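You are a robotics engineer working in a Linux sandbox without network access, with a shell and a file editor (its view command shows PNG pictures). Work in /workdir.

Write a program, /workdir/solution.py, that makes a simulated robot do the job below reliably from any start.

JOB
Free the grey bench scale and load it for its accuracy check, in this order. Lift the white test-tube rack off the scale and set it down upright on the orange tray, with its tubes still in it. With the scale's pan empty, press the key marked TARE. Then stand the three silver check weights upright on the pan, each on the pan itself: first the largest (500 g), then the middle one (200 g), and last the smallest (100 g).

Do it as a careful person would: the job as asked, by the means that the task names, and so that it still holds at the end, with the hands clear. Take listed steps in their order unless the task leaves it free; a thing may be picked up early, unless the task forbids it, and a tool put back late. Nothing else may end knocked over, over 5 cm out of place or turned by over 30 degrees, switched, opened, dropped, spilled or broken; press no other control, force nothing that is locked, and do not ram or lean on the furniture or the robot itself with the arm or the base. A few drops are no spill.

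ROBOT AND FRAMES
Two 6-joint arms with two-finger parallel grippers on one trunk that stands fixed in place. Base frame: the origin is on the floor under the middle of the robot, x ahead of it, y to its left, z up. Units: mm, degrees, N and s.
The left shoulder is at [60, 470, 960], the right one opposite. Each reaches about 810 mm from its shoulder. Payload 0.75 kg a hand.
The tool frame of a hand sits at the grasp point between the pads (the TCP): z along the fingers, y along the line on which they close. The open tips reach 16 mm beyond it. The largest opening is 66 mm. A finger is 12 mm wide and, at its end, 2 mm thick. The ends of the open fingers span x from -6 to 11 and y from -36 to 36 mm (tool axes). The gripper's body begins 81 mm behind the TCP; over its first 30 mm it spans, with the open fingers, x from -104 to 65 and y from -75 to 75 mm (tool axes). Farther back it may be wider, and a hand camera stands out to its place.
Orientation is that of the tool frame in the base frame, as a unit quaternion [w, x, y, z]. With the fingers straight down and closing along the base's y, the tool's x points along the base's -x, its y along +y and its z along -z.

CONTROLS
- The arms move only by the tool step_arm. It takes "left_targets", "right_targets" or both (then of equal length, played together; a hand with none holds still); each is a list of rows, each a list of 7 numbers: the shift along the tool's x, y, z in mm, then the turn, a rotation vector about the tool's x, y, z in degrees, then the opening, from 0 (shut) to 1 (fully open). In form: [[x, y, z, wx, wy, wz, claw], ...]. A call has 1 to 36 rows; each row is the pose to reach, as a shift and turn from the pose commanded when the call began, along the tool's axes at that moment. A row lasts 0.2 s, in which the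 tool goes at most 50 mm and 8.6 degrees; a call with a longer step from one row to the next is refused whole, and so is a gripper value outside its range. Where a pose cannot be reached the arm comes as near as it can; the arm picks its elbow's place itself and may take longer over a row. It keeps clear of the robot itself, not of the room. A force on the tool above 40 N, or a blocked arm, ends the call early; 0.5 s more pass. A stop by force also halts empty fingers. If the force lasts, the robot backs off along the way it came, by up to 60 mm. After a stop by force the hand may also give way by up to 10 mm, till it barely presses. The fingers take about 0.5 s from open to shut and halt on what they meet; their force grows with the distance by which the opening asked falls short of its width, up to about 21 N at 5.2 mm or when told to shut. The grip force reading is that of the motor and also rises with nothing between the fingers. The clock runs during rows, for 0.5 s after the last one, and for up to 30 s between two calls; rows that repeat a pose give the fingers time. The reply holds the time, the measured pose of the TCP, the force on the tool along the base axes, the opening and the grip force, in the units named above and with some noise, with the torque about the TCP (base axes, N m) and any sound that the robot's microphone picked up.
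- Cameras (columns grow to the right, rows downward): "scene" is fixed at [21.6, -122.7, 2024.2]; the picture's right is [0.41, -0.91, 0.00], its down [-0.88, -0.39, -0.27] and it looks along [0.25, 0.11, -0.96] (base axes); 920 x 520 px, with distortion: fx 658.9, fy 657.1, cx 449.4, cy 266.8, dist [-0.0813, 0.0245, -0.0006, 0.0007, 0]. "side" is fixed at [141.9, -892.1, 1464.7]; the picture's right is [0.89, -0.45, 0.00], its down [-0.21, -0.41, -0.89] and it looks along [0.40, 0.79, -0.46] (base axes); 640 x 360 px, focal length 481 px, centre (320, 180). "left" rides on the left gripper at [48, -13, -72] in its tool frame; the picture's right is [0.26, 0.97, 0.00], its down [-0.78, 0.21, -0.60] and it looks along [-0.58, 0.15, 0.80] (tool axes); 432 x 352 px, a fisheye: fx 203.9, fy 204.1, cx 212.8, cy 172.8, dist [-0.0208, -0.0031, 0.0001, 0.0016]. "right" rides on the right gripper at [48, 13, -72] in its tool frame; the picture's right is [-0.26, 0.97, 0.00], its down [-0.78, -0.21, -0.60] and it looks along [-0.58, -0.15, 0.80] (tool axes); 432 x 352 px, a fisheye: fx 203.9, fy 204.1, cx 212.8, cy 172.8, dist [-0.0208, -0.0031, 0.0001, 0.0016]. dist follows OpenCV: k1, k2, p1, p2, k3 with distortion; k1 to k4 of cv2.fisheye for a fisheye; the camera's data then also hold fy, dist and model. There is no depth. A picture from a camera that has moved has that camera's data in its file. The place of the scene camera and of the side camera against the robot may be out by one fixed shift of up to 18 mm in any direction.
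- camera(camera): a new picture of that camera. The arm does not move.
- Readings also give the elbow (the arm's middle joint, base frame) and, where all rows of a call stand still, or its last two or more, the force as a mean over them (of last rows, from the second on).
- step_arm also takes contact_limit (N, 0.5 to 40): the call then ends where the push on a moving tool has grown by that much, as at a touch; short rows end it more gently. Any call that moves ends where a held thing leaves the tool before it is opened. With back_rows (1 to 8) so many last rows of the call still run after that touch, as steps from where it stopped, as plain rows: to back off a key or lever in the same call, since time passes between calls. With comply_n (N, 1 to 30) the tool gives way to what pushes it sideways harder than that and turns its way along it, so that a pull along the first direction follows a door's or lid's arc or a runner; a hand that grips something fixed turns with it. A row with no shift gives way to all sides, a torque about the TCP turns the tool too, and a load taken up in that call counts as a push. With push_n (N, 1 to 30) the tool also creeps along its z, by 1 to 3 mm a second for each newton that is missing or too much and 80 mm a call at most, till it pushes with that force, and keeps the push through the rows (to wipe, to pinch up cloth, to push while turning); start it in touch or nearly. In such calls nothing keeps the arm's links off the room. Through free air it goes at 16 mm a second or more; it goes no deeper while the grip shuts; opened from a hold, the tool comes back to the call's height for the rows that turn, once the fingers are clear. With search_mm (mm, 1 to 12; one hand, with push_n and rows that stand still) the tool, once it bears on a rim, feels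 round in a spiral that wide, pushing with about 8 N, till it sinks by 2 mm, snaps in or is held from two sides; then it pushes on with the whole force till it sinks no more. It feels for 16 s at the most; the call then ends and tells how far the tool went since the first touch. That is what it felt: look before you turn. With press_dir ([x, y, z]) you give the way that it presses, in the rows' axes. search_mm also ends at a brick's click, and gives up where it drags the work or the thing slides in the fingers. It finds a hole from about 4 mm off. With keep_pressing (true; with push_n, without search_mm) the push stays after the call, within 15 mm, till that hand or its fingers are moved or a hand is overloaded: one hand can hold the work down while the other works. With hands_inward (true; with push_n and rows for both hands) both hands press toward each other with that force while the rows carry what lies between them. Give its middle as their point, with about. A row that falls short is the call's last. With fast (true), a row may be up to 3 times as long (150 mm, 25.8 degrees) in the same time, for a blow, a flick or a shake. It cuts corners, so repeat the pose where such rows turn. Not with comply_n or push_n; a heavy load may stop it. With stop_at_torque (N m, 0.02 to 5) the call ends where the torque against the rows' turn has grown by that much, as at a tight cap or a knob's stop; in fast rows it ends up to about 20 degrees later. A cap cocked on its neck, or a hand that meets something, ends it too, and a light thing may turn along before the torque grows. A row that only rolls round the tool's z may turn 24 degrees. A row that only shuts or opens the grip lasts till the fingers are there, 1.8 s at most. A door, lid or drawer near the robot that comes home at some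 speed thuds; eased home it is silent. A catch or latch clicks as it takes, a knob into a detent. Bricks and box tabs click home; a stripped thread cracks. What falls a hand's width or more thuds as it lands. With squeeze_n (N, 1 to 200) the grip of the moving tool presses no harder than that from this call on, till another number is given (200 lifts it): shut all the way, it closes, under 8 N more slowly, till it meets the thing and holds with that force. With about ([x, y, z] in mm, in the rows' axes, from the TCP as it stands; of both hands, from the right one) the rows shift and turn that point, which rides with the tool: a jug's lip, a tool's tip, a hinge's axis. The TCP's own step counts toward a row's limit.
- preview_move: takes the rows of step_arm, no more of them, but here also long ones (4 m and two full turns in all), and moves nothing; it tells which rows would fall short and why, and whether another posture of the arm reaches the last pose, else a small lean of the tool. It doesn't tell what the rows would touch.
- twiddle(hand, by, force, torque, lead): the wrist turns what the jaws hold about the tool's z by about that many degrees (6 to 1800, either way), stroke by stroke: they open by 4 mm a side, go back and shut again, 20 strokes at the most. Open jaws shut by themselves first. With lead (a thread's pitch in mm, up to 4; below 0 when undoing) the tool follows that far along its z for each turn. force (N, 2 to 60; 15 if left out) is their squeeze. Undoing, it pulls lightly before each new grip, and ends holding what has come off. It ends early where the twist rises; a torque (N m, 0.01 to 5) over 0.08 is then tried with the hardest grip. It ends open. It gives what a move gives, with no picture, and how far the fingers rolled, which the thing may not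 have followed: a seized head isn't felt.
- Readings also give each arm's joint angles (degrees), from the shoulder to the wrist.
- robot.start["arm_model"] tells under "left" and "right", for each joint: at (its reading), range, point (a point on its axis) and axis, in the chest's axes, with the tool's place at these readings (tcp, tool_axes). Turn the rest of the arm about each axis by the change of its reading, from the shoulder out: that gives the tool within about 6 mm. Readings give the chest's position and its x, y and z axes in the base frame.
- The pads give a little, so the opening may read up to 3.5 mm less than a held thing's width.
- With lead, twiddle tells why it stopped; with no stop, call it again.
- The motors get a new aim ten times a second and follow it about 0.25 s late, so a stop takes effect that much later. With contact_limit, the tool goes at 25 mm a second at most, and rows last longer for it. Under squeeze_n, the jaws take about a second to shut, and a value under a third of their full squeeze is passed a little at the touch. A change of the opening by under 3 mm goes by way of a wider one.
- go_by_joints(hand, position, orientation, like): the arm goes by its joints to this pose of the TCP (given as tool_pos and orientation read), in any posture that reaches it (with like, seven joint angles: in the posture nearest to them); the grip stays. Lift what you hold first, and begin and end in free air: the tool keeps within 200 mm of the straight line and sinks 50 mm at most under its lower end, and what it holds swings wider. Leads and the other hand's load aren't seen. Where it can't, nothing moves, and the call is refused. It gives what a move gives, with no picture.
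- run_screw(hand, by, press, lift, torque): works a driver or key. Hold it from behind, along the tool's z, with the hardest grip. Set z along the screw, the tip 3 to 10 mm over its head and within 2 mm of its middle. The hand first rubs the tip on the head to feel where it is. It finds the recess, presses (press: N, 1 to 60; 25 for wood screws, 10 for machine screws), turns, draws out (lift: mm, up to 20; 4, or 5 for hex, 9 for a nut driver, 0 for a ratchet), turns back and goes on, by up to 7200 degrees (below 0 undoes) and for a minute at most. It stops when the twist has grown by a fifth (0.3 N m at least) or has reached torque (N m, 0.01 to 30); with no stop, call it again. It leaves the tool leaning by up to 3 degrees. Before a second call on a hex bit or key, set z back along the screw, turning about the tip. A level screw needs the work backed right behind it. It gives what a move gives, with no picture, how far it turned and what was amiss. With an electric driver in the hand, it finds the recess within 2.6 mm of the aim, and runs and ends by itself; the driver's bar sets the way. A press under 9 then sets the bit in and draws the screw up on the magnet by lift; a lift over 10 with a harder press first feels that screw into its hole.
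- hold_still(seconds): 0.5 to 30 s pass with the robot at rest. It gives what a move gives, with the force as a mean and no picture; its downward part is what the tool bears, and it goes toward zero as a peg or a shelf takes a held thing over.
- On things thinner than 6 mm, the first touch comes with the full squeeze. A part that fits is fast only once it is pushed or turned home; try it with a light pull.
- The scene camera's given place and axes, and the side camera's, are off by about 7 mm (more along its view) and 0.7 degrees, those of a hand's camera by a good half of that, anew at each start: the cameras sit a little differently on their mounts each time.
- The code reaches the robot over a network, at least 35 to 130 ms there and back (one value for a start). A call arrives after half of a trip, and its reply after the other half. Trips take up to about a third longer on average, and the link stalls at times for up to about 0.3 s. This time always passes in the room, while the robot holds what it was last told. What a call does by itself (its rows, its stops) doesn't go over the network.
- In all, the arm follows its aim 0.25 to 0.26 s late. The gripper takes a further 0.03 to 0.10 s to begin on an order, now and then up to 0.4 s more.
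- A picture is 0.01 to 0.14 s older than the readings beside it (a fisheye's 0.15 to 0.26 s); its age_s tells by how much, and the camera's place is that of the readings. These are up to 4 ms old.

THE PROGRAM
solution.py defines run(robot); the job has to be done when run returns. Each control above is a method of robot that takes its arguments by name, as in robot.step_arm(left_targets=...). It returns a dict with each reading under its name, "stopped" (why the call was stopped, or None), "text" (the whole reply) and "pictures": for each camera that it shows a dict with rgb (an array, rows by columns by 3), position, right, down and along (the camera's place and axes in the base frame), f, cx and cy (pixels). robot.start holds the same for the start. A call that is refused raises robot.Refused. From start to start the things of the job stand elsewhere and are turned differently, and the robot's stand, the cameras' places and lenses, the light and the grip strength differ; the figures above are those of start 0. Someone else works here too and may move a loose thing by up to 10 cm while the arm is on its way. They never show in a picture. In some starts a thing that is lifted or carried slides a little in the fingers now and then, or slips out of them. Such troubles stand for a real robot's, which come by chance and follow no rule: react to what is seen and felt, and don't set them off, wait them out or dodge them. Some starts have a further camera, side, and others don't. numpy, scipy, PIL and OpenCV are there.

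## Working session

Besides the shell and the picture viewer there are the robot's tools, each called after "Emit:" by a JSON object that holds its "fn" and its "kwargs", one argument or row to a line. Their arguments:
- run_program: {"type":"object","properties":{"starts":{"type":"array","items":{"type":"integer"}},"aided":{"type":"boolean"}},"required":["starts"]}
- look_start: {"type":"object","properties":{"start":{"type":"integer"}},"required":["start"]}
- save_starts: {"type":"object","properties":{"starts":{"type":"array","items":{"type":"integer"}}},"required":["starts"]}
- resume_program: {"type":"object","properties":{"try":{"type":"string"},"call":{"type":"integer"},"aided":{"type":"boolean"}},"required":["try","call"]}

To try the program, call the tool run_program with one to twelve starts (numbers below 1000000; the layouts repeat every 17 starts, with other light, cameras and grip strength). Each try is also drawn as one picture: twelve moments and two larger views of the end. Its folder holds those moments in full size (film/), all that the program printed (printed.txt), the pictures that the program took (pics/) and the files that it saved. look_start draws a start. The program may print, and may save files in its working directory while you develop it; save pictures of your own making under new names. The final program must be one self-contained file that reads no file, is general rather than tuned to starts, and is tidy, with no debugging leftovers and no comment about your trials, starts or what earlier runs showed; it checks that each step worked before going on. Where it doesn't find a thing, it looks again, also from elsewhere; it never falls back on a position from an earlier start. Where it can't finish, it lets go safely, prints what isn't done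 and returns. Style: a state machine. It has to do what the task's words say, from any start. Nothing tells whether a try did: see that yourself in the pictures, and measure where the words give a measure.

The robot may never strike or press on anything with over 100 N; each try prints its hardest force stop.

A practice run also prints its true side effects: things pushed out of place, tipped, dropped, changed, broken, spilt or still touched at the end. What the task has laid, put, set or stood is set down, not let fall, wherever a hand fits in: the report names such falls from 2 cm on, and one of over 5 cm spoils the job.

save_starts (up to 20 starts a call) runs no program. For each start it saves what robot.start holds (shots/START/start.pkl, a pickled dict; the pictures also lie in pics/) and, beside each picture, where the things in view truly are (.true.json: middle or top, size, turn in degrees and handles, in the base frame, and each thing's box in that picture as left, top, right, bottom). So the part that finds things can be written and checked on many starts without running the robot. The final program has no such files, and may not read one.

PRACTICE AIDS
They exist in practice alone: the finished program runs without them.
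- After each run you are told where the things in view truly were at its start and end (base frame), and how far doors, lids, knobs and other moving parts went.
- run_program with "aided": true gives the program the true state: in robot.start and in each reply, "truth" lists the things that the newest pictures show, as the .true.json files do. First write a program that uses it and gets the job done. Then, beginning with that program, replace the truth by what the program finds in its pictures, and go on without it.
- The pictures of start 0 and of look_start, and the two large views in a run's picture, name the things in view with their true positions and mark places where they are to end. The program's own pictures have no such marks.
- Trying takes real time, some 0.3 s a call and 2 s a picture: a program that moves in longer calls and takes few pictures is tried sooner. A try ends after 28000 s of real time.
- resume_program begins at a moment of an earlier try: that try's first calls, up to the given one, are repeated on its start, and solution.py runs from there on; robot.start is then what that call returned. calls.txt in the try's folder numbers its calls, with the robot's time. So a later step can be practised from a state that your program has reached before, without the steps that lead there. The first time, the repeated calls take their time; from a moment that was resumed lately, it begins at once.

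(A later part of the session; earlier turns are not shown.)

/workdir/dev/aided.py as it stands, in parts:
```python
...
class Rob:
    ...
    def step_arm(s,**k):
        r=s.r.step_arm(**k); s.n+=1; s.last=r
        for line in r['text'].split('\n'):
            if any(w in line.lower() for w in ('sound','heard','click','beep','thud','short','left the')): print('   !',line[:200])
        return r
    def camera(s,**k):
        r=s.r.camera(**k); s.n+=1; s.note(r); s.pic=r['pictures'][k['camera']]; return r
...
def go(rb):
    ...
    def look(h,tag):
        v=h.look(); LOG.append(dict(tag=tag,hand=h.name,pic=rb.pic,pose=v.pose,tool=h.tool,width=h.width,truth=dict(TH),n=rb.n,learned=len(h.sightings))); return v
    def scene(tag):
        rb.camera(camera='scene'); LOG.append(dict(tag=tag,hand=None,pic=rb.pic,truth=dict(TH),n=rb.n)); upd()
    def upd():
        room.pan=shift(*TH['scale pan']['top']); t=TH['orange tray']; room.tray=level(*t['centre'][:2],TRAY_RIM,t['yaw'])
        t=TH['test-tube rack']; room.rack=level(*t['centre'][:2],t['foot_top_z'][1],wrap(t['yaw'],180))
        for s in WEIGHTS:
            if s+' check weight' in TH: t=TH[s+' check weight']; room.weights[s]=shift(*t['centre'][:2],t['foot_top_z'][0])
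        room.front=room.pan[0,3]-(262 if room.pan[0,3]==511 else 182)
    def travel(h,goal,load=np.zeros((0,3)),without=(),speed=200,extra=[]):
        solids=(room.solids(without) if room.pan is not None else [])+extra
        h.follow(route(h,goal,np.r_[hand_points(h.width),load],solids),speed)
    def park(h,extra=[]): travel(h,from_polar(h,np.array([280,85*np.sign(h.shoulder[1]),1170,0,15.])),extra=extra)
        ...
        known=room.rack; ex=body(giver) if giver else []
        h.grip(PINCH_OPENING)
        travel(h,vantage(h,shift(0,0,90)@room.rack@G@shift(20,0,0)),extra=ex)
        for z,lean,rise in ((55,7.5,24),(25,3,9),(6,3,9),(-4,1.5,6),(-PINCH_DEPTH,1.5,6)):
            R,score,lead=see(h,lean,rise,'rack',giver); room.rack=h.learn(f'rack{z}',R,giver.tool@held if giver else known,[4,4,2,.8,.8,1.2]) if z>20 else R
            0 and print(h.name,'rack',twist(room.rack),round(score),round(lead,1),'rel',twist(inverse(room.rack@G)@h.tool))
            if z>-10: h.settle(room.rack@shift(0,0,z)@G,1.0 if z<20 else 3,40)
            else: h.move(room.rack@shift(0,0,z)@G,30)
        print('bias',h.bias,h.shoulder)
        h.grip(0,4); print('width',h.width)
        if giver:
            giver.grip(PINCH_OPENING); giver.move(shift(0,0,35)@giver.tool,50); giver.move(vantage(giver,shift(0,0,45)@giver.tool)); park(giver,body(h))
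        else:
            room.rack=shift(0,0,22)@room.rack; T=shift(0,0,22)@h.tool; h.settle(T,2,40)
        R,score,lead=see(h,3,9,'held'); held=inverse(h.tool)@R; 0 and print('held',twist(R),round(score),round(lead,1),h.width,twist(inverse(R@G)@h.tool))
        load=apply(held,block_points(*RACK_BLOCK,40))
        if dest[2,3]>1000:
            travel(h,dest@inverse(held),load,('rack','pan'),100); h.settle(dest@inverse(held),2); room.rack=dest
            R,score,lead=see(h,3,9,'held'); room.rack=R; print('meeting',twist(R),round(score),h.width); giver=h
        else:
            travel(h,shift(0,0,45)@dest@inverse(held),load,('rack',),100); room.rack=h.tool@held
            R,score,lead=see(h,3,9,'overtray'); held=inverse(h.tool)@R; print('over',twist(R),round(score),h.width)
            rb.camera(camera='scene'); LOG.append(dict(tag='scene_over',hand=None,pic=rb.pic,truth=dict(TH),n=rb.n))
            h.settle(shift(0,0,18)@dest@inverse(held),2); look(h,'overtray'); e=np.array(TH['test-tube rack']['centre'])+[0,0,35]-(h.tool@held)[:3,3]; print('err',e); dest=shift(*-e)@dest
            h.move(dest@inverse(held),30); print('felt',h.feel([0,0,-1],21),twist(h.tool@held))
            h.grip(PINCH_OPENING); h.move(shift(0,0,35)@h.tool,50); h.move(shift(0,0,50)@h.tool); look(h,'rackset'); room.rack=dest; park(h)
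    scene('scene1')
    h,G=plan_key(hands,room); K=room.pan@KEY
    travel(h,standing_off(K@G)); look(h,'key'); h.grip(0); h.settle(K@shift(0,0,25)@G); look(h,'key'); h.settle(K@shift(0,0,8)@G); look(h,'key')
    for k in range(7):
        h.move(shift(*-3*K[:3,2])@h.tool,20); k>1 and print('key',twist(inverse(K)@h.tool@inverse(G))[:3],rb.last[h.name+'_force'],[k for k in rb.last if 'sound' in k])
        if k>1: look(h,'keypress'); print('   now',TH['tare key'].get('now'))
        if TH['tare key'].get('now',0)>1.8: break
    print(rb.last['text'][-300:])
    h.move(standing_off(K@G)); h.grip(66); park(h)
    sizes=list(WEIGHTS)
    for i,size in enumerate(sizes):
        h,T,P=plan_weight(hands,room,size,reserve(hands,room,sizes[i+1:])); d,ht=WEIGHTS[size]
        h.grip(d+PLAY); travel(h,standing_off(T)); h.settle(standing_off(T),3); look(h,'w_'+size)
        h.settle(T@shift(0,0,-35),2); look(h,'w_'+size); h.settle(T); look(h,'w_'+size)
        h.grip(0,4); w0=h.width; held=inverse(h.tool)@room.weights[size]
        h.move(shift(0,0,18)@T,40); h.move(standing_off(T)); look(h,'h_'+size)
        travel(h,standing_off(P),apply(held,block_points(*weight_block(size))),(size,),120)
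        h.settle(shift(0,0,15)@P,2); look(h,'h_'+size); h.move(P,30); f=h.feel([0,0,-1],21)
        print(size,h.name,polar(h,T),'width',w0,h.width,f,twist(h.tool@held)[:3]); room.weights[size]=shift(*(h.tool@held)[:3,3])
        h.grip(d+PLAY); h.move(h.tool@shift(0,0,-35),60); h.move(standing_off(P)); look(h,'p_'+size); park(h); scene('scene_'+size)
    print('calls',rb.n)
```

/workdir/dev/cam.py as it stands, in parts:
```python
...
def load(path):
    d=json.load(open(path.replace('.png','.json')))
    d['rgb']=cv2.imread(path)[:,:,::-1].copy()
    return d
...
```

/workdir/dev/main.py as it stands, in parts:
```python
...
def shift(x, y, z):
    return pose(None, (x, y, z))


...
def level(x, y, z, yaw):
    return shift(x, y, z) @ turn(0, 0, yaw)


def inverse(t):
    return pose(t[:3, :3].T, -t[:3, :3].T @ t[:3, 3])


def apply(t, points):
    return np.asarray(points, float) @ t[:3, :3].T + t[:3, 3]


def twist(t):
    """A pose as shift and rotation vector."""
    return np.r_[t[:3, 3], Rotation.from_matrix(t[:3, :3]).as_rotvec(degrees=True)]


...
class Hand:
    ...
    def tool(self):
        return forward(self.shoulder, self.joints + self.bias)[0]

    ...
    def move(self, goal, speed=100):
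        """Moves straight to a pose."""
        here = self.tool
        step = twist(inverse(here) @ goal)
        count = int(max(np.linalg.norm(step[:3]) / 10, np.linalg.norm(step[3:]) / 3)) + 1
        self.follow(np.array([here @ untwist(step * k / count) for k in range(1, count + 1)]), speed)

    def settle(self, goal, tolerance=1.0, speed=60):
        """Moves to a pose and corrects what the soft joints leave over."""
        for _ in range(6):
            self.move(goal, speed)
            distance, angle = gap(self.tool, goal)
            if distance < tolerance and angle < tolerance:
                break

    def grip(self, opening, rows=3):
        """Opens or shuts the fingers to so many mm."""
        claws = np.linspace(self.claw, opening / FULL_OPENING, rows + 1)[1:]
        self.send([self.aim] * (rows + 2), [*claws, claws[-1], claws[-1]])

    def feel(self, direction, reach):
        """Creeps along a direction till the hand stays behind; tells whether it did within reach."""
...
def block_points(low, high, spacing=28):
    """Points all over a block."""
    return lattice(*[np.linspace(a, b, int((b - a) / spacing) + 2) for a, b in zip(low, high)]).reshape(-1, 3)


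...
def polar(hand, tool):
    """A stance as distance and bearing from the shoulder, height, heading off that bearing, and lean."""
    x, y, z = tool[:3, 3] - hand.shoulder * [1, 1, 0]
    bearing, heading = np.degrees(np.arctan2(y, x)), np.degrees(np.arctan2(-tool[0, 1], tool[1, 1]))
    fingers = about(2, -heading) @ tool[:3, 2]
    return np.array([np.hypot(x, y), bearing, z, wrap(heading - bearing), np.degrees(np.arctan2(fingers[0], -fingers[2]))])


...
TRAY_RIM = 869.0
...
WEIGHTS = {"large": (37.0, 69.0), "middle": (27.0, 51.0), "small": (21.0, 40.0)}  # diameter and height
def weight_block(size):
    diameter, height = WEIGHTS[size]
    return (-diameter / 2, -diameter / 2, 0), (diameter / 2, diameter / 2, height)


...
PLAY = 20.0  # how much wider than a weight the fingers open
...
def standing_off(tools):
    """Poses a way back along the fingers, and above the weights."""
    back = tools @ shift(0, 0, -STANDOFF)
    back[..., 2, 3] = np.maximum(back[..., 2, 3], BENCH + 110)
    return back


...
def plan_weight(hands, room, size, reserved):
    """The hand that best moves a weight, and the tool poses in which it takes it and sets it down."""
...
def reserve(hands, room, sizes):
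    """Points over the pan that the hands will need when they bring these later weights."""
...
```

View /workdir/dev/a.png

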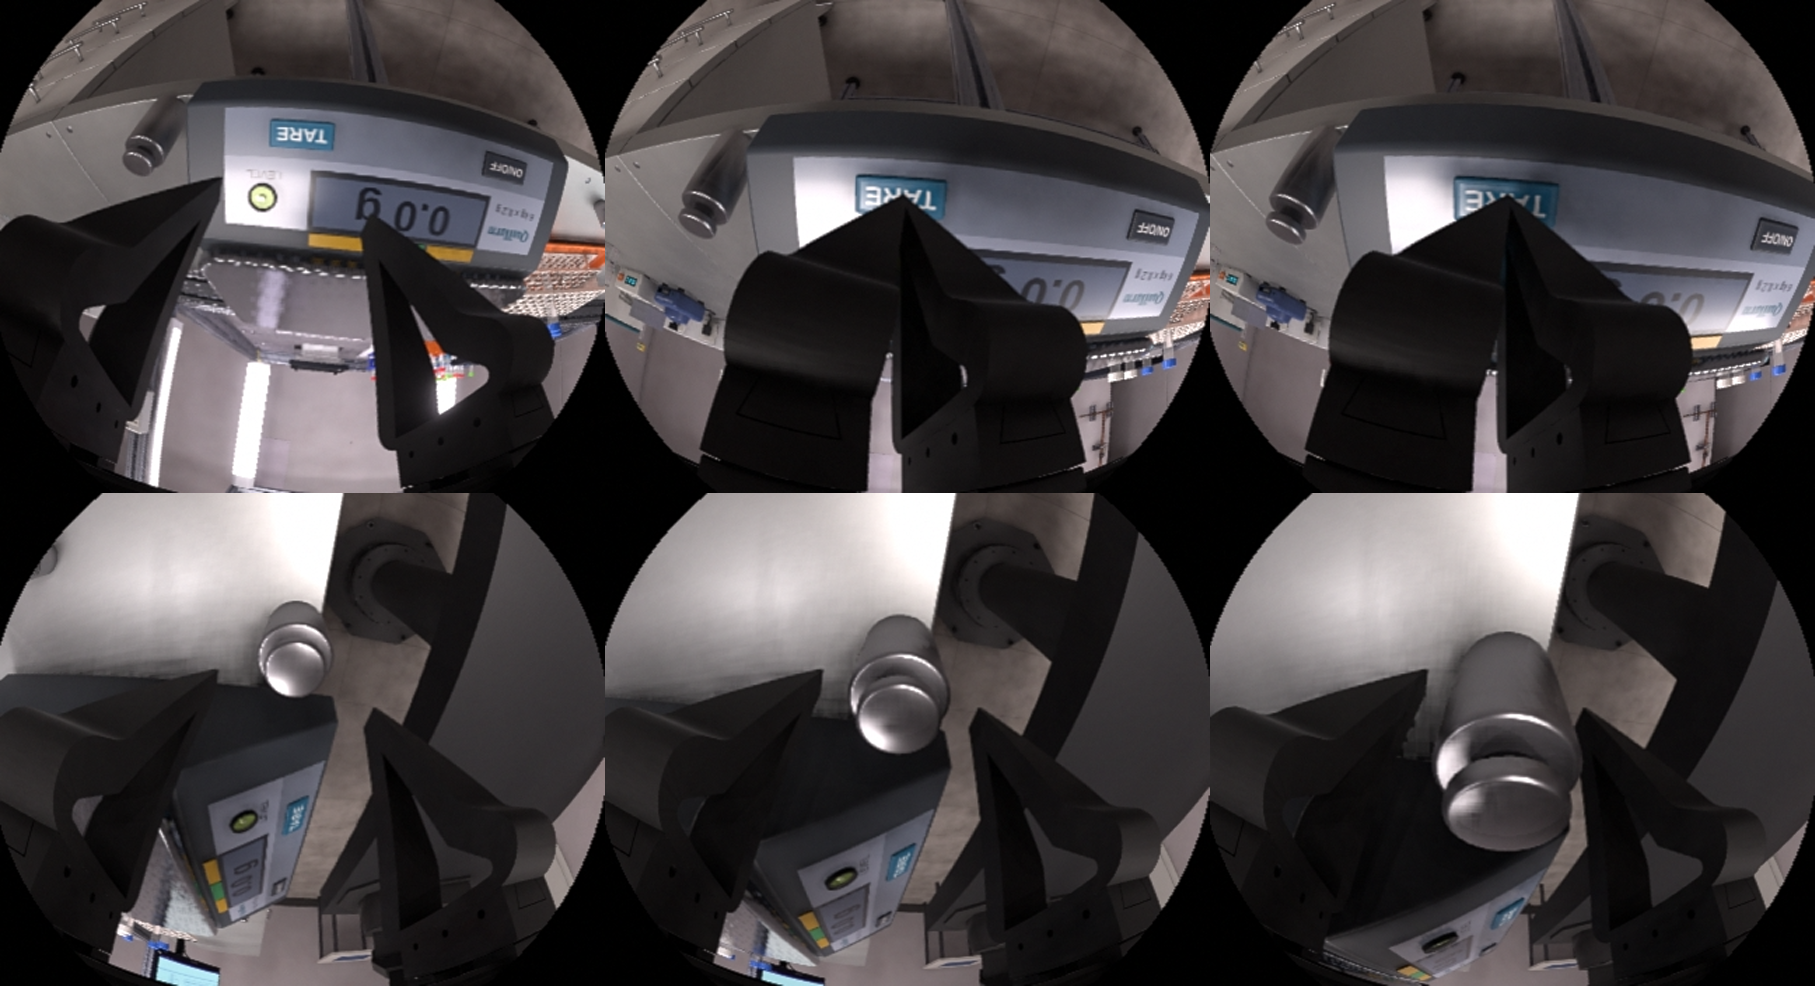

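```bash
cd /workdir; cat > solution.py <<'E'
import numpy as np
def run(robot):
    print(robot.start['left_grip_width'],robot.start['left_finger_force'])
    for k in range(14):
        r=robot.step_arm(left_targets=[[0,0,-3.5,0,0,0,0],[0,0,-7,0,0,0,0]])
        t={t['name']:t for t in robot.camera(camera='left')['truth']}.get('large check weight',{})
        print(k,r['left_tool_pos'],r['left_grip_width'],r['left_finger_force'],t.get('centre'),t.get('tilt'),r['stopped'])
        if r['stopped']: break
E
```

```text
(no output)
```

Emit:
{"fn": "resume_program", "kwargs": {
  "try": "runs/009_start15",
  "call": 91,
  "aided": true
}}

```text
start 15: the program ran to its end; ended at 157 s after 28 calls; force stops 0; side effects: weight is still touched; picture: runs/010_start15/film.png
truly, at the start (base frame, mm): test-tube rack middle [510.0, 188.0, 997.0], turned -180.0 degrees; orange tray middle [528.0, 528.0, 859.0], turned -173.0 degrees; tare key middle [300.0, 119.0, 902.0], slid to -0.0 (shut 0.0, open 2.0); large check weight middle [316.0, -2.0, 884.0], turned 95.0 degrees; scale pan top [480.0, 188.0, 961.0], turned -90.0 degrees; middle check weight middle [520.0, -61.0, 875.0], turned -95.0 degrees; small check weight middle [347.0, 501.0, 870.0], turned -78.0 degrees; tube cap middle [458.0, 158.0, 1079.0], turned -133.0 degrees; tube cap middle [500.0, 198.0, 1079.0], turned 152.0 degrees; scale power key middle [300.0, 263.0, 902.0], slid to -0.0 (shut 0.0, open 2.0); empty tube middle [458.0, 158.0, 1024.0], turned -133.0 degrees; empty tube middle [500.0, 198.0, 1024.0], turned 152.0 degrees; tube cap middle [562.0, 198.0, 1079.0], turned 130.0 degrees; tube cap middle [541.0, 138.0, 1079.0], turned 134.0 degrees; tube cap middle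 [500.0, 79.0, 1079.0], turned -135.0 degrees; empty tube middle [562.0, 198.0, 1024.0], turned 130.0 degrees
truly, at the end (base frame, mm): test-tube rack middle [533.0, 528.0, 889.0], turned -173.0 degrees; orange tray middle [528.0, 528.0, 859.0], turned -173.0 degrees; tare key middle [300.0, 119.0, 902.0], slid to -0.0 (shut 0.0, open 2.0); large check weight middle [322.0, -3.0, 931.0], turned 98.0 degrees; scale pan top [480.0, 188.0, 961.0], turned -90.0 degrees; middle check weight middle [520.0, -61.0, 875.0], turned -95.0 degrees; small check weight middle [347.0, 501.0, 870.0], turned -78.0 degrees; bench scale middle [446.0, 188.0, 906.0], turned -90.0 degrees; scale power key middle [300.0, 263.0, 902.0], slid to -0.0 (shut 0.0, open 2.0); cell light button middle [658.0, -160.0, 1140.0], slid to -0.0 (shut 0.0, open 2.0); stirring rod middle [355.0, -650.0, 853.0], turned -84.0 degrees
truly, parts that move: tare key slides from 0 (shut) to 2 (open) mm: -0 at the start, -0 to 1.5 on the way, -0 at the end; scale power key slides from 0 (shut) to 2 (open) mm: -0 at the start, -0 to -0 on the way, -0 at the end; cell light button slides from 0 (shut) to 2 (open) mm: -0 at the start, -0 to -0 on the way, -0 at the end
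36.1 26.8
0 [320.3, 12.8, 885.2] 36.1 26.8 [315.0, -1.0, 886.0] 1 None
1 [321.5, 12.3, 892.3] 36.1 26.5 [316.0, -1.0, 893.0] 1 None
2 [321.5, 12.3, 898.2] 36.1 26.5 [317.0, -1.0, 898.0] 1 None
3 [322.5, 11.5, 904.5] 36.1 27.1 [317.0, -2.0, 905.0] 1 None
4 [322.2, 12.2, 908.4] 36.1 26.4 [317.0, -2.0, 909.0] 1 None
5 [322.8, 11.1, 916.6] 36.1 26.6 [318.0, -3.0, 917.0] 1 None
6 [323.2, 10.9, 923.4] 36.1 26.8 [318.0, -3.0, 924.0] 1 None
7 [324.3, 10.4, 934.1] 38.7 0.8 [325.0, -3.0, 886.0] 1 None
8 [324.8, 11.1, 942.4] 26.5 26.4 [322.0, -1.0, 891.0] 4 None
9 [325.0, 10.8, 948.9] 26.5 26.9 [322.0, -1.0, 898.0] 4 None
10 [325.3, 9.8, 958.7] 26.5 26.8 [322.0, -3.0, 907.0] 4 None
11 [325.2, 10.3, 964.2] 26.5 26.7 [322.0, -2.0, 913.0] 4 None
12 [325.5, 9.9, 976.0] 26.5 27.1 [322.0, -3.0, 925.0] 4 None
13 [325.5, 10.1, 982.2] 26.5 27.2 [322.0, -3.0, 931.0] 4 None
```

```bash
cd /workdir
python - <<'E'
p='dev/aided.py'; s=open(p).read()
a=s.index("    for k in range(7):"); b=s.index("    h.move(standing_off(K@G))")
s=s[:a]+'''    for k in range(7):
        h.move(shift(*-3*K[:3,2])@h.tool,20)
        if 'click' in rb.last['text']: print('click at',twist(inverse(K)@h.tool@inverse(G))[:3],rb.last[h.name+'_force'],[k for k in rb.last if 'left' not in k and 'right' not in k]); break
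'''+s[b:]
a=s.index("        h,T,P=plan_weight"); b=s.index("    print('calls'")
s=s[:a]+'''      for attempt in range(2):
        h,T,P=plan_weight(hands,room,size,reserve(hands,room,sizes[i+1:])); d,ht=WEIGHTS[size]; tw=lambda:TH[size+' check weight']
        h.grip(d+PLAY); travel(h,standing_off(T)); h.settle(standing_off(T),3); look(h,'w_'+size)
        if np.linalg.norm(tw()['centre'][:2]-room.weights[size][:2,3])>3: print('moved',size,room.weights[size][:2,3],tw()['centre']); upd(); continue
        h.settle(T@shift(0,0,-35),2); look(h,'w_'+size); h.settle(T); look(h,'w_'+size)
        h.grip(0,4); w0=h.width; held=inverse(h.tool)@room.weights[size]
        try:
            h.move(shift(0,0,18)@T,40); h.move(standing_off(T),60); look(h,'h_'+size)
            travel(h,standing_off(P),apply(held,block_points(*weight_block(size))),(size,),120)
            h.settle(shift(0,0,25)@P,2); look(h,'h_'+size); print('  in hand',np.array(tw()['centre'])-apply(h.tool@held,[0,0,ht/2]),tw()['tilt']); h.move(shift(0,0,3)@P,30); f=h.feel([0,0,-1],21)
        except Trouble as e:
            print(e); h.grip(d+PLAY); h.move(standing_off(h.tool)); look(h,'lost_'+size); park(h); scene('scene_lost'); print(tw())
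            if tw()['tilt']>10: return
            continue
        print(size,h.name,polar(h,T)[3:],'width',w0,h.width,f,twist(h.tool@held)[:3]); room.weights[size]=shift(*(h.tool@held)[:3,3])
        h.grip(d+PLAY); h.move(h.tool@shift(0,0,-35),60); h.move(standing_off(P)); look(h,'p_'+size); park(h); scene('scene_'+size); break
'''+s[b:]
s=s.replace("            if any(w in line","            if 'stopped' not in line and any(w in line")
s=s.replace("print('bias',h.bias,h.shoulder)","0").replace("; print('width',h.width)","")
s=s.replace("        if dest[2,3]>1000:","        print(h.name,'grip',twist(inverse(R@G)@h.tool),h.width)\n        if dest[2,3]>1000:")
s=s.replace("            travel(h,shift(0,0,45)@dest","            t=TH['orange tray']; n=level(*t['centre'][:2],TRAY_RIM,t['yaw']); dest=n@inverse(room.tray)@dest; room.tray=n\n            travel(h,shift(0,0,45)@dest")
open(p,'w').write(s)
E
printf "import sys; sys.path.insert(0,'/workdir/dev')\nfrom aided import run\n" > solution.py
```

```text
(no output)
```

Emit:
{"fn": "run_program", "kwargs": {
  "starts": [0,1,4,9,10,13],
  "aided": true
}}

```text
start 0: the program ran to its end; ended at 327 s after 169 calls; force stops 0; side effects: none; picture: runs/011_start0/film.png
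truly, at the start (base frame, mm): test-tube rack middle [510.0, -158.0, 997.0], turned -180.0 degrees; orange tray middle [508.0, 254.0, 859.0], turned -99.0 degrees; tare key middle [300.0, -227.0, 902.0], slid to -0.0 (shut 0.0, open 2.0); large check weight middle [531.0, -424.0, 884.0], turned -43.0 degrees; scale pan top [480.0, -158.0, 961.0], turned -90.0 degrees; middle check weight middle [611.0, -437.0, 875.0], turned -29.0 degrees; small check weight middle [329.0, 75.0, 870.0], turned -156.0 degrees; tube cap middle [458.0, -188.0, 1079.0], turned -133.0 degrees; empty tube middle [458.0, -188.0, 1024.0], turned -133.0 degrees; tube cap middle [500.0, -267.0, 1079.0], turned -135.0 degrees; tube cap middle [500.0, -148.0, 1079.0], turned 152.0 degrees; waste tube middle [500.0, -267.0, 1024.0], turned -135.0 degrees; empty tube middle [500.0, -148.0, 1024.0], turned 152.0 degrees; tube cap middle [541.0, -208.0, 1079.0], turned 134.0 degrees; balance tube middle [541.0, -208.0, 1024.0], turned 134.0 degrees; tube cap middle [562.0, -148.0, 1079.0], turned 130.0 degrees
truly, at the end (base frame, mm): test-tube rack middle [518.0, 256.0, 889.0], turned -95.0 degrees; orange tray middle [508.0, 254.0, 859.0], turned -99.0 degrees; tare key middle [300.0, -227.0, 902.0], slid to -0.0 (shut 0.0, open 2.0); large check weight middle [424.0, -68.0, 996.0], turned -5.0 degrees; scale pan top [480.0, -158.0, 961.0], turned -90.0 degrees; middle check weight middle [501.0, -249.0, 987.0], turned -5.0 degrees; small check weight middle [461.0, -159.0, 982.0], turned -158.0 degrees
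truly, parts that move: tare key slides from 0 (shut) to 2 (open) mm: -0 at the start, -0 to 1.5 on the way, -0 at the end; scale power key slides from 0 (shut) to 2 (open) mm: -0 at the start, -0 to -0 on the way, -0 at the end; cell light button slides from 0 (shut) to 2 (open) mm: -0 at the start, -0 to -0 on the way, -0 at the end; top drawer slides from 0 (shut) to 475 (open) mm: 0 at the start, 0 to 0 on the way, 0 at the end; second drawer slides from 0 (shut) to 475 (open) mm: 0 at the start, 0 to 0 on the way, 0 at the end; vortex mixer key slides from 0 (shut) to 2 (open) mm: -0 at the start, -0 to -0 on the way, -0 at the end
right grip [ 1.4  0.   9.1 -0.3  0.1  0. ] 42.5
meeting [ 339.8    0.2 1045.    -1.8    3.7    0.4] 27 42.5
left grip [ 0.6 -0.1 10.  -1.  -0.4 -0.1] 42.4
over [508.5 254.7 971.6  -1.3  -0.3  81.4] 24 42.4
err [  2.7   5.1 -11.6]
felt True [508.9 249.2 932.9  -0.9  -0.7  81.6]
   ! heard: click
click at [-0.5 -1.   1.4] [-3.7, 1.2, 8.3] ['stopped', 'text', 'clock', 'chest position', 'chest axes', 'heard', 'truth', 'pictures']
  in hand [0.9 0.  0.2] 1
large right [ 1.7 24. ] width 35.8 35.8 True [423.2 -67.6 961.9]
  in hand [ 1.7  0.4 -1.4] 1
middle right [-3.6 24. ] width 25.9 25.9 True [ 499.8 -248.7  963.7]
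  in hand [-0.9 -1.1 -2.2] 1
small right [-40.6  24. ] width 20.4 20.4 True [ 462.4 -158.4  964.7]
calls 169

start 1: the program ran to its end; ended at 349 s after 191 calls; force stops 0; side effects: none; picture: runs/011_start1/film.png
truly, at the start (base frame, mm): test-tube rack middle [460.0, -165.0, 997.0], turned 180.0 degrees; orange tray middle [458.0, 274.0, 859.0], turned -172.0 degrees; tare key middle [250.0, -234.0, 902.0], slid to -0.0 (shut 0.0, open 2.0); large check weight middle [361.0, -480.0, 884.0], turned 101.0 degrees; scale pan top [430.0, -165.0, 961.0], turned -90.0 degrees; middle check weight middle [622.0, -425.0, 875.0], turned 16.0 degrees; small check weight middle [316.0, 68.0, 870.0], turned 95.0 degrees; tube cap middle [450.0, -274.0, 1079.0], turned -135.0 degrees; tube cap middle [408.0, -195.0, 1079.0], turned -133.0 degrees; waste tube middle [450.0, -274.0, 1024.0], turned -135.0 degrees; empty tube middle [408.0, -195.0, 1024.0], turned -133.0 degrees; tube cap middle [450.0, -155.0, 1079.0], turned 152.0 degrees; tube cap middle [491.0, -215.0, 1079.0], turned 134.0 degrees; empty tube middle [450.0, -155.0, 1024.0], turned 152.0 degrees; balance tube middle [491.0, -215.0, 1024.0], turned 134.0 degrees; tube cap middle [512.0, -155.0, 1079.0], turned 130.0 degrees
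truly, at the end (base frame, mm): test-tube rack middle [458.0, 275.0, 889.0], turned -172.0 degrees; orange tray middle [458.0, 274.0, 859.0], turned -172.0 degrees; tare key middle [250.0, -234.0, 902.0], slid to -0.0 (shut 0.0, open 2.0); large check weight middle [447.0, -257.0, 996.0], turned 131.0 degrees; scale pan top [430.0, -165.0, 961.0], turned -90.0 degrees; middle check weight middle [451.0, -122.0, 987.0], turned 5.0 degrees; small check weight middle [308.0, 139.0, 870.0], turned 100.0 degrees; stirring rod middle [305.0, -800.0, 853.0], turned -84.0 degrees
truly, parts that move: tare key slides from 0 (shut) to 2 (open) mm: -0 at the start, -0 to 1.5 on the way, -0 at the end; scale power key slides from 0 (shut) to 2 (open) mm: -0 at the start, -0 to -0 on the way, -0 at the end; cell light button slides from 0 (shut) to 2 (open) mm: -0 at the start, -0 to -0 on the way, -0 at the end; top drawer slides from 0 (shut) to 475 (open) mm: 0 at the start, 0 to 0 on the way, 0 at the end; second drawer slides from 0 (shut) to 475 (open) mm: 0 at the start, 0 to 0 on the way, 0 at the end; vortex mixer key slides from 0 (shut) to 2 (open) mm: -0 at the start, -0 to -0 on the way, -0 at the end; vortex cup slides from 0 (shut) to 3 (open) mm: -0 at the start, -0 to -0 on the way, -0 at the end
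right grip [ 1.5 -0.1 12.2  0.8 -0.3  0.1] 42.5
meeting [ 339.4    0.4 1053.9   -0.3    0.2   -0.1] 21 42.1
left grip [ 1.3 -0.1 12.6 -1.2  0.4 -0.2] 42.6
over [461.8 274.6 956.9   1.9   5.8   9. ] 19 42.5
err [ 3.8 -5.7 -0.5]
felt True [454.4 280.9 925.9  -0.3  -0.8   8. ]
   ! heard: click
click at [1.8 2.  1.6] [-2.6, -3.0, 9.0] ['stopped', 'text', 'clock', 'chest position', 'chest axes', 'heard', 'truth', 'pictures']
  in hand [ 0.6 -0.9  0.2] 0
large right [-5.8 12. ] width 36.2 36.2 True [ 447.3 -257.2  961.5]
  in hand [-1.4 -0.7 -0.9] 1
middle right [-19.9  52. ] width 26.2 25.9 True [ 453.3 -121.8  962.9]
  in hand [ -61.3  303.  -139.9] 0
small right [-57.  24.] width 0.0 0.0 True [ 369.2 -166.4  953.7]
calls 191

start 4: the program ran to its end; ended at 377 s after 198 calls; force stops 0; side effects: none; picture: runs/011_start4/film.png
truly, at the start (base frame, mm): test-tube rack middle [510.0, -320.0, 997.0], turned 180.0 degrees; orange tray middle [514.0, 121.0, 859.0], turned -80.0 degrees; tare key middle [300.0, -389.0, 902.0], slid to -0.0 (shut 0.0, open 2.0); large check weight middle [545.0, -528.0, 884.0], turned -107.0 degrees; scale pan top [480.0, -320.0, 961.0], turned -90.0 degrees; middle check weight middle [644.0, -579.0, 875.0], turned -78.0 degrees; small check weight middle [426.0, -143.0, 870.0], turned 26.0 degrees; tube cap middle [458.0, -350.0, 1079.0], turned -133.0 degrees; empty tube middle [458.0, -350.0, 1024.0], turned -133.0 degrees; tube cap middle [500.0, -310.0, 1079.0], turned 152.0 degrees; tube cap middle [500.0, -429.0, 1079.0], turned -135.0 degrees; empty tube middle [500.0, -310.0, 1024.0], turned 152.0 degrees; scale power key middle [300.0, -245.0, 902.0], slid to -0.0 (shut 0.0, open 2.0); tube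 cap middle [541.0, -370.0, 1079.0], turned 134.0 degrees; waste tube middle [500.0, -429.0, 1024.0], turned -135.0 degrees; tube cap middle [562.0, -310.0, 1079.0], turned 130.0 degrees
truly, at the end (base frame, mm): test-tube rack middle [517.0, 119.0, 889.0], turned -81.0 degrees; orange tray middle [514.0, 121.0, 859.0], turned -80.0 degrees; tare key middle [300.0, -389.0, 902.0], slid to -0.0 (shut 0.0, open 2.0); large check weight middle [501.0, -411.0, 996.0], turned -160.0 degrees; scale pan top [480.0, -320.0, 961.0], turned -90.0 degrees; middle check weight middle [501.0, -275.0, 987.0], turned -50.0 degrees; small check weight middle [419.0, -319.0, 982.0], turned 124.0 degrees
truly, parts that move: tare key slides from 0 (shut) to 2 (open) mm: -0 at the start, -0 to 1.5 on the way, -0 at the end; scale power key slides from 0 (shut) to 2 (open) mm: -0 at the start, -0 to -0 on the way, -0 at the end; top drawer slides from 0 (shut) to 475 (open) mm: 0 at the start, 0 to 0 on the way, 0 at the end; vortex cup slides from 0 (shut) to 3 (open) mm: -0 at the start, -0 to -0 on the way, -0 at the end; cell light button slides from 0 (shut) to 2 (open) mm: -0 at the start, -0 to -0 on the way, -0 at the end; vortex mixer key slides from 0 (shut) to 2 (open) mm: -0 at the start, -0 to -0 on the way, -0 at the end
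right grip [ 1.5 -0.1 13.2  0.2 -0.   0.3] 42.5
meeting [ 339.4    0.8 1053.2   -0.3   -0.4   -0. ] 21 42.5
   ! left hand out of reach, approached as far as the arm can: row 34 (row 34: joint 5 at its end (1 is at the shoulder); short by 7.0 mm and 0.0 degrees)
left grip [ 0.4 -0.1  8.4  0.8  0.2 -0. ] 42.1
over [516.8 122.4 964.8  -0.4   0.1 100.3] 39 42.1
err [-0.8 -1.1 -0.8]
felt True [518.3 120.8 926.3  -1.3   0.2 100.1]
   ! heard: click
click at [-0.5 -0.6  0.1] [-5.7, 3.3, 12.8] ['stopped', 'text', 'clock', 'chest position', 'chest axes', 'heard', 'truth', 'pictures']
moved large [ 545. -528.] [639.0, -510.0, 884.0]
  in hand [-0.2 -1.9 -1.6] 0
large right [56.9 36. ] width 36.0 36.0 True [ 500.7 -409.4  963. ]
  in hand [-0.9 -0.1 -0.9] 1
middle right [ 3.2 44. ] width 26.1 26.1 True [ 502.7 -275.   963.6]
  in hand [-1.7 -1.2  0.9] 1
small right [-115.7   24. ] width 20.3 20.3 True [ 421.2 -317.6  961.5]
calls 198

start 9: the program ran to its end; ended at 318 s after 175 calls; force stops 0; side effects: none; picture: runs/011_start9/film.png
truly, at the start (base frame, mm): test-tube rack middle [560.0, -169.0, 997.0], turned 180.0 degrees; orange tray middle [548.0, 179.0, 859.0], turned -177.0 degrees; tare key middle [350.0, -238.0, 902.0], slid to -0.0 (shut 0.0, open 2.0); large check weight middle [596.0, -424.0, 884.0], turned -73.0 degrees; scale pan top [530.0, -169.0, 961.0], turned -90.0 degrees; middle check weight middle [586.0, -508.0, 875.0], turned -38.0 degrees; small check weight middle [411.0, 109.0, 870.0], turned -7.0 degrees; tube cap middle [508.0, -199.0, 1079.0], turned -133.0 degrees; empty tube middle [508.0, -199.0, 1024.0], turned -133.0 degrees; tube cap middle [550.0, -159.0, 1079.0], turned 152.0 degrees; tube cap middle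 [550.0, -278.0, 1079.0], turned -135.0 degrees; empty tube middle [550.0, -159.0, 1024.0], turned 152.0 degrees; waste tube middle [550.0, -278.0, 1024.0], turned -135.0 degrees; tube cap middle [591.0, -219.0, 1079.0], turned 134.0 degrees; scale power key middle [350.0, -94.0, 902.0], slid to -0.0 (shut 0.0, open 2.0); tube cap middle [612.0, -159.0, 1079.0], turned 130.0 degrees
truly, at the end (base frame, mm): test-tube rack middle [548.0, 180.0, 889.0], turned -177.0 degrees; orange tray middle [548.0, 179.0, 859.0], turned -177.0 degrees; tare key middle [350.0, -238.0, 902.0], slid to -0.0 (shut 0.0, open 2.0); large check weight middle [551.0, -261.0, 996.0], turned -43.0 degrees; scale pan top [530.0, -169.0, 961.0], turned -90.0 degrees; middle check weight middle [469.0, -259.0, 987.0], turned -15.0 degrees; small check weight middle [512.0, -125.0, 982.0], turned -29.0 degrees
truly, parts that move: tare key slides from 0 (shut) to 2 (open) mm: -0 at the start, -0 to 1.5 on the way, -0 at the end; scale power key slides from 0 (shut) to 2 (open) mm: -0 at the start, -0 to -0 on the way, -0 at the end; cell light button slides from 0 (shut) to 2 (open) mm: -0 at the start, -0 to -0 on the way, -0 at the end; top drawer slides from 0 (shut) to 475 (open) mm: 0 at the start, 0 to 0 on the way, 0 at the end
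right grip [ 2.3 -0.4  4.7 -1.7 -2.9  0.1] 42.5
meeting [ 339.7   -1.  1052.6    0.    -0.4   -0.3] 24 42.5
left grip [ 1.  -0.   9.7 -0.6 -0.3 -0.3] 42.4
over [549.7 180.5 969.5  -1.2  -0.1   3.3] 23 42.4
err [ 0.7 -1.8 -2.3]
felt True [548.  181.  925.6  -0.   -0.4   2.8]
   ! heard: click
click at [2.7 2.6 1.2] [-9.1, -6.2, 3.8] ['stopped', 'text', 'clock', 'chest position', 'chest axes', 'heard', 'truth', 'pictures']
  in hand [-0.3 -0.2 -0.9] 1
large right [-12.3  12. ] width 36.3 36.3 True [ 551.8 -260.3  962.3]
  in hand [ 0.9 -0.6 -1.1] 0
middle right [ 4.1 12. ] width 26.0 26.0 True [ 468.8 -258.6  962.4]
  in hand [ 0.2 -0.9  0.6] 1
small right [-13.5  36. ] width 20.0 20.0 True [ 511.5 -123.3  961.7]
calls 175

start 10: the program ran to its end; ended at 249 s after 141 calls; force stops 0; side effects: none; picture: runs/011_start10/film.png
truly, at the start (base frame, mm): test-tube rack middle [510.0, 501.0, 997.0], turned -180.0 degrees; orange tray middle [500.0, 831.0, 859.0], turned 0.0 degrees; tare key middle [300.0, 432.0, 902.0], slid to -0.0 (shut 0.0, open 2.0); large check weight middle [321.0, 301.0, 884.0], turned 117.0 degrees; scale pan top [480.0, 501.0, 961.0], turned -90.0 degrees; middle check weight middle [663.0, 322.0, 875.0], turned -54.0 degrees; small check weight middle [364.0, 845.0, 870.0], turned 138.0 degrees; tube cap middle [458.0, 471.0, 1079.0], turned -133.0 degrees; tube cap middle [500.0, 392.0, 1079.0], turned -135.0 degrees; empty tube middle [458.0, 471.0, 1024.0], turned -133.0 degrees; waste tube middle [500.0, 392.0, 1024.0], turned -135.0 degrees; spray bottle trigger middle [533.0, -570.0, 1075.0], turned to -0.0 degrees (shut 0.0, open 20.0); tube cap middle [500.0, 511.0, 1079.0], turned 152.0 degrees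; tube cap middle [541.0, 451.0, 1079.0], turned 134.0 degrees; sponge middle [365.0, -445.0, 866.0]; empty tube middle [500.0, 511.0, 1024.0], turned 152.0 degrees
truly, at the end (base frame, mm): test-tube rack middle [500.0, 833.0, 889.0], turned -180.0 degrees; orange tray middle [500.0, 831.0, 859.0], turned 0.0 degrees; tare key middle [300.0, 432.0, 902.0], slid to -0.0 (shut 0.0, open 2.0); large check weight middle [418.0, 586.0, 996.0], turned 79.0 degrees; scale pan top [480.0, 501.0, 961.0], turned -90.0 degrees; middle check weight middle [501.0, 588.0, 987.0], turned 17.0 degrees; small check weight middle [502.0, 499.0, 982.0], turned 151.0 degrees; scale power key middle [300.0, 576.0, 902.0], slid to -0.0 (shut 0.0, open 2.0); tube cap middle [449.0, 803.0, 971.0], turned -133.0 degrees; empty tube middle [449.0, 803.0, 916.0], turned -133.0 degrees; tube cap middle [491.0, 724.0, 971.0], turned -134.0 degrees
truly, parts that move: tare key slides from 0 (shut) to 2 (open) mm: -0 at the start, -0 to 1.5 on the way, -0 at the end; spray bottle trigger turns from 0 (shut) to 20 (open) degrees: -0 at the start, -0 to -0 on the way, -0 at the end; scale power key slides from 0 (shut) to 2 (open) mm: -0 at the start, -0 to -0 on the way, -0 at the end; centrifuge start key slides from 0 (shut) to 2 (open) mm: -0 at the start, -0 to -0 on the way, -0 at the end; centrifuge stop key slides from 0 (shut) to 2 (open) mm: -0 at the start, -0 to -0 on the way, -0 at the end; cell light button slides from 0 (shut) to 2 (open) mm: -0 at the start, -0 to -0 on the way, -0 at the end; top drawer slides from 0 (shut) to 475 (open) mm: 0 at the start, 0 to 0 on the way, 0 at the end; second drawer slides from 0 (shut) to 475 (open) mm: 0 at the start, 0 to 0 on the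 way, 0 at the end
left grip [-41.5  -0.3   8.3  -0.1  -0.9  -0.5] 42.7
over [541.6 829.7 961.5  -1.5   0.3  -0.3] 23 42.7
err [ 0.6 -4.6 -1.5]
felt True [499.7 837.1 925.9   0.8  -1.2  -0.2]
   ! heard: click
click at [-1.2  0.7  2. ] [-4.6, -1.8, 12.7] ['stopped', 'text', 'clock', 'chest position', 'chest axes', 'heard', 'truth', 'pictures']
  in hand [-1.6 -3.3 -2.3] 1
large left [93.4 12. ] width 35.7 35.7 True [420.8 590.3 964.6]
  in hand [ 4.4 -3.5 -0.1] 1
middle left [52. 52.] width 26.4 26.1 True [496.5 592.  960.8]
  in hand [-1.2 -2.3 -0.2] 0
small left [-36.3  24. ] width 20.2 20.2 True [503.  502.1 961.5]
calls 141

start 13: the program ran to its end; ended at 210 s after 107 calls; force stops 3, the hardest at 43 N; side effects: weight was dropped, not set down; middle check weight was let fall 14 cm into its place; picture: runs/011_start13/film.png
truly, at the start (base frame, mm): test-tube rack middle [541.0, 180.0, 997.0], turned -180.0 degrees; orange tray middle [533.0, 545.0, 859.0], turned 0.0 degrees; tare key middle [331.0, 111.0, 902.0], slid to -0.0 (shut 0.0, open 2.0); large check weight middle [412.0, -110.0, 884.0], turned -66.0 degrees; scale pan top [511.0, 180.0, 961.0], turned -90.0 degrees; middle check weight middle [588.0, -52.0, 875.0], turned -9.0 degrees; small check weight middle [330.0, 436.0, 870.0], turned -9.0 degrees; tube cap middle [489.0, 150.0, 1079.0], turned -133.0 degrees; scale power key middle [331.0, 255.0, 902.0], slid to -0.0 (shut 0.0, open 2.0); tube cap middle [531.0, 190.0, 1079.0], turned 152.0 degrees; stirring rod middle [305.0, -500.0, 853.0], turned -84.0 degrees; empty tube middle [489.0, 150.0, 1024.0], turned -133.0 degrees; lab beaker middle [520.0, -470.0, 897.0], turned -90.0 degrees; tube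 cap middle [593.0, 190.0, 1079.0], turned 130.0 degrees; tube cap middle [572.0, 130.0, 1079.0], turned 134.0 degrees; tube cap middle [531.0, 71.0, 1079.0], turned -135.0 degrees
truly, at the end (base frame, mm): test-tube rack middle [533.0, 544.0, 889.0], turned -179.0 degrees; orange tray middle [533.0, 545.0, 859.0], turned 0.0 degrees; tare key middle [331.0, 111.0, 902.0], slid to -0.0 (shut 0.0, open 2.0); large check weight middle [349.0, -74.0, 884.0], turned -67.0 degrees; scale pan top [511.0, 180.0, 961.0], turned -90.0 degrees; middle check weight middle [476.0, -37.0, 875.0], turned -7.0 degrees; small check weight middle [330.0, 436.0, 870.0], turned -9.0 degrees; cell light button middle [608.0, -10.0, 1140.0], slid to -0.0 (shut 0.0, open 2.0); bench scale middle [477.0, 180.0, 906.0], turned -90.0 degrees; scale power key middle [331.0, 255.0, 902.0], slid to -0.0 (shut 0.0, open 2.0); top drawer middle [469.0, -275.0, 736.0], slid to 0.0 (shut 0.0, open 475.0); lab beaker middle [520.0, -470.0, 897.0], turned -90.0 degrees
truly, parts that move: tare key slides from 0 (shut) to 2 (open) mm: -0 at the start, -0 to 1.4 on the way, -0 at the end; scale power key slides from 0 (shut) to 2 (open) mm: -0 at the start, -0 to -0 on the way, -0 at the end; cell light button slides from 0 (shut) to 2 (open) mm: -0 at the start, -0 to -0 on the way, -0 at the end; top drawer slides from 0 (shut) to 475 (open) mm: 0 at the start, 0 to 0 on the way, 0 at the end; second drawer slides from 0 (shut) to 475 (open) mm: 0 at the start, 0 to 0 on the way, 0 at the end; vortex mixer key slides from 0 (shut) to 2 (open) mm: -0 at the start, -0 to -0 on the way, -0 at the end; vortex cup slides from 0 (shut) to 3 (open) mm: -0 at the start, -0 to -0 on the way, -0 at the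 end
left grip [ 0.6  0.3 11.7  0.7  0.2  0.2] 42.4
over [531.8 544.1 960.8   0.9   3.4  -0.6] 25 42.4
err [1.6 1.1 2.4]
felt True [533.  543.3 921.3   0.5  -1.5   0.1]
   ! heard: click
click at [-0.9  0.5  2.5] [-1.8, 0.7, 6.2] ['stopped', 'text', 'clock', 'chest position', 'chest axes', 'heard', 'truth', 'pictures']
the left hand was stopped: stopped in row 5 (left hand): the force on the tool passed its limit at 40 N (the readings are from after the stop); the commanded pose is now the measured one
{'name': 'large check weight', 'centre': [406.0, -99.0, 884.0], 'size': [37.0, 36.0, 69.0], 'yaw': -66.0, 'tilt': 0, 'foot_top_z': [850.0, 919.0]}
moved large [406. -99.] [349.0, -74.0, 884.0]
   ! right hand out of reach, approached as far as the arm can: row 8 (row 8: the arm would meet the other arm; short by 9.0 mm and 0.0 degrees)
   ! right hand out of reach, approached as far as the arm can: row 2 (row 2: the arm would meet the other arm; short by 4.0 mm and 0.0 degrees)
   ! right hand out of reach, approached as far as the arm can: row 2 (row 2: the arm would meet the other arm; short by 5.0 mm and 0.0 degrees)
   ! right hand out of reach, approached as far as the arm can: row 2 (row 2: the arm would meet the other arm; short by 5.0 mm and 0.0 degrees)
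   ! right hand out of reach, approached as far as the arm can: row 2 (row 2: the arm would meet the other arm; short by 5.0 mm and 0.0 degrees)
   ! right hand out of reach, approached as far as the arm can: row 2 (row 2: the arm would meet the other arm; short by 5.0 mm and 0.0 degrees)
the right hand was stopped: stopped in row 7 (right hand): the force on the tool passed its limit at 43 N (the readings are from after the stop) (hand on the other arm); the commanded pose is now the measured one
   ! heard: thud
TROUBLE the right hand was stopped: stopped in row 7 (right hand): the force on the tool passed its limit at 40 N (the readings are from after the stop) (hand on the other arm); the commanded pose is now the measured one
```

```bash
cd /workdir
python - <<'E'
import sys; sys.path.insert(0,'dev')
from main import *
import pickle
np.set_printoptions(precision=1,suppress=True,linewidth=200)
L=pickle.load(open('runs/011_start13/log.pkl','rb'))
sel=[e for e in L if 'large' in e['tag']][:6]
for e in sel: print(e['n'],e['tag'],e['width'],e['tool'][:3,3].round(),'span',np.linalg.norm(apply(e['tool'],[0,0,-200])-[60,470,960]).round(),e['truth']['large check weight']['centre'])
ims=[cv2.resize(e['pic']['rgb'][:,:,::-1],None,fx=1.2,fy=1.2,interpolation=cv2.INTER_CUBIC) for e in sel]
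while len(ims)%3: ims.append(ims[0]*0)
cv2.imwrite('dev/a.png',np.vstack([np.hstack(ims[i:i+3]) for i in range(0,len(ims),3)]))
E
sed -n 62,80p runs/011_start13/calls.txt | tr '\n' ';'; ls runs/011_start13/film
```

```text
58 w_large 56.8 [389. -70. 959.] span 539.0 [412.0, -110.0, 884.0]
65 w_large 56.8 [401. -90. 914.] span 551.0 [412.0, -110.0, 884.0]
67 w_large 56.8 [ 411. -108.  887.] span 565.0 [412.0, -110.0, 884.0]
73 lost_large 56.6 [385. -64. 953.] span 542.0 [406.0, -99.0, 884.0]
83 w_large 56.6 [378. -63. 961.] span 529.0 [349.0, -74.0, 884.0]
62 124.7 s step_arm;63 125.7 s step_arm;64 126.8 s step_arm;65 126.9 s camera;66 128.7 s step_arm;67 128.8 s camera;68 131.1 s step_arm;69 132.7 s step_arm;70 134.1 s step_arm;71 136.6 s step_arm;72 138.8 s step_arm;73 138.9 s camera;74 147.4 s step_arm;75 150.7 s step_arm;76 150.8 s camera;77 153.4 s step_arm;78 161.7 s step_arm;79 164.7 s step_arm;80 165.9 s step_arm;00_0s.png
01_11s.png
02_26s.png
03_46s.png
04_61s.png
05_79s.png
06_90s.png
07_115s.png
08_137s.png
09_162s.png
10_181s.png
11_210s.png
```

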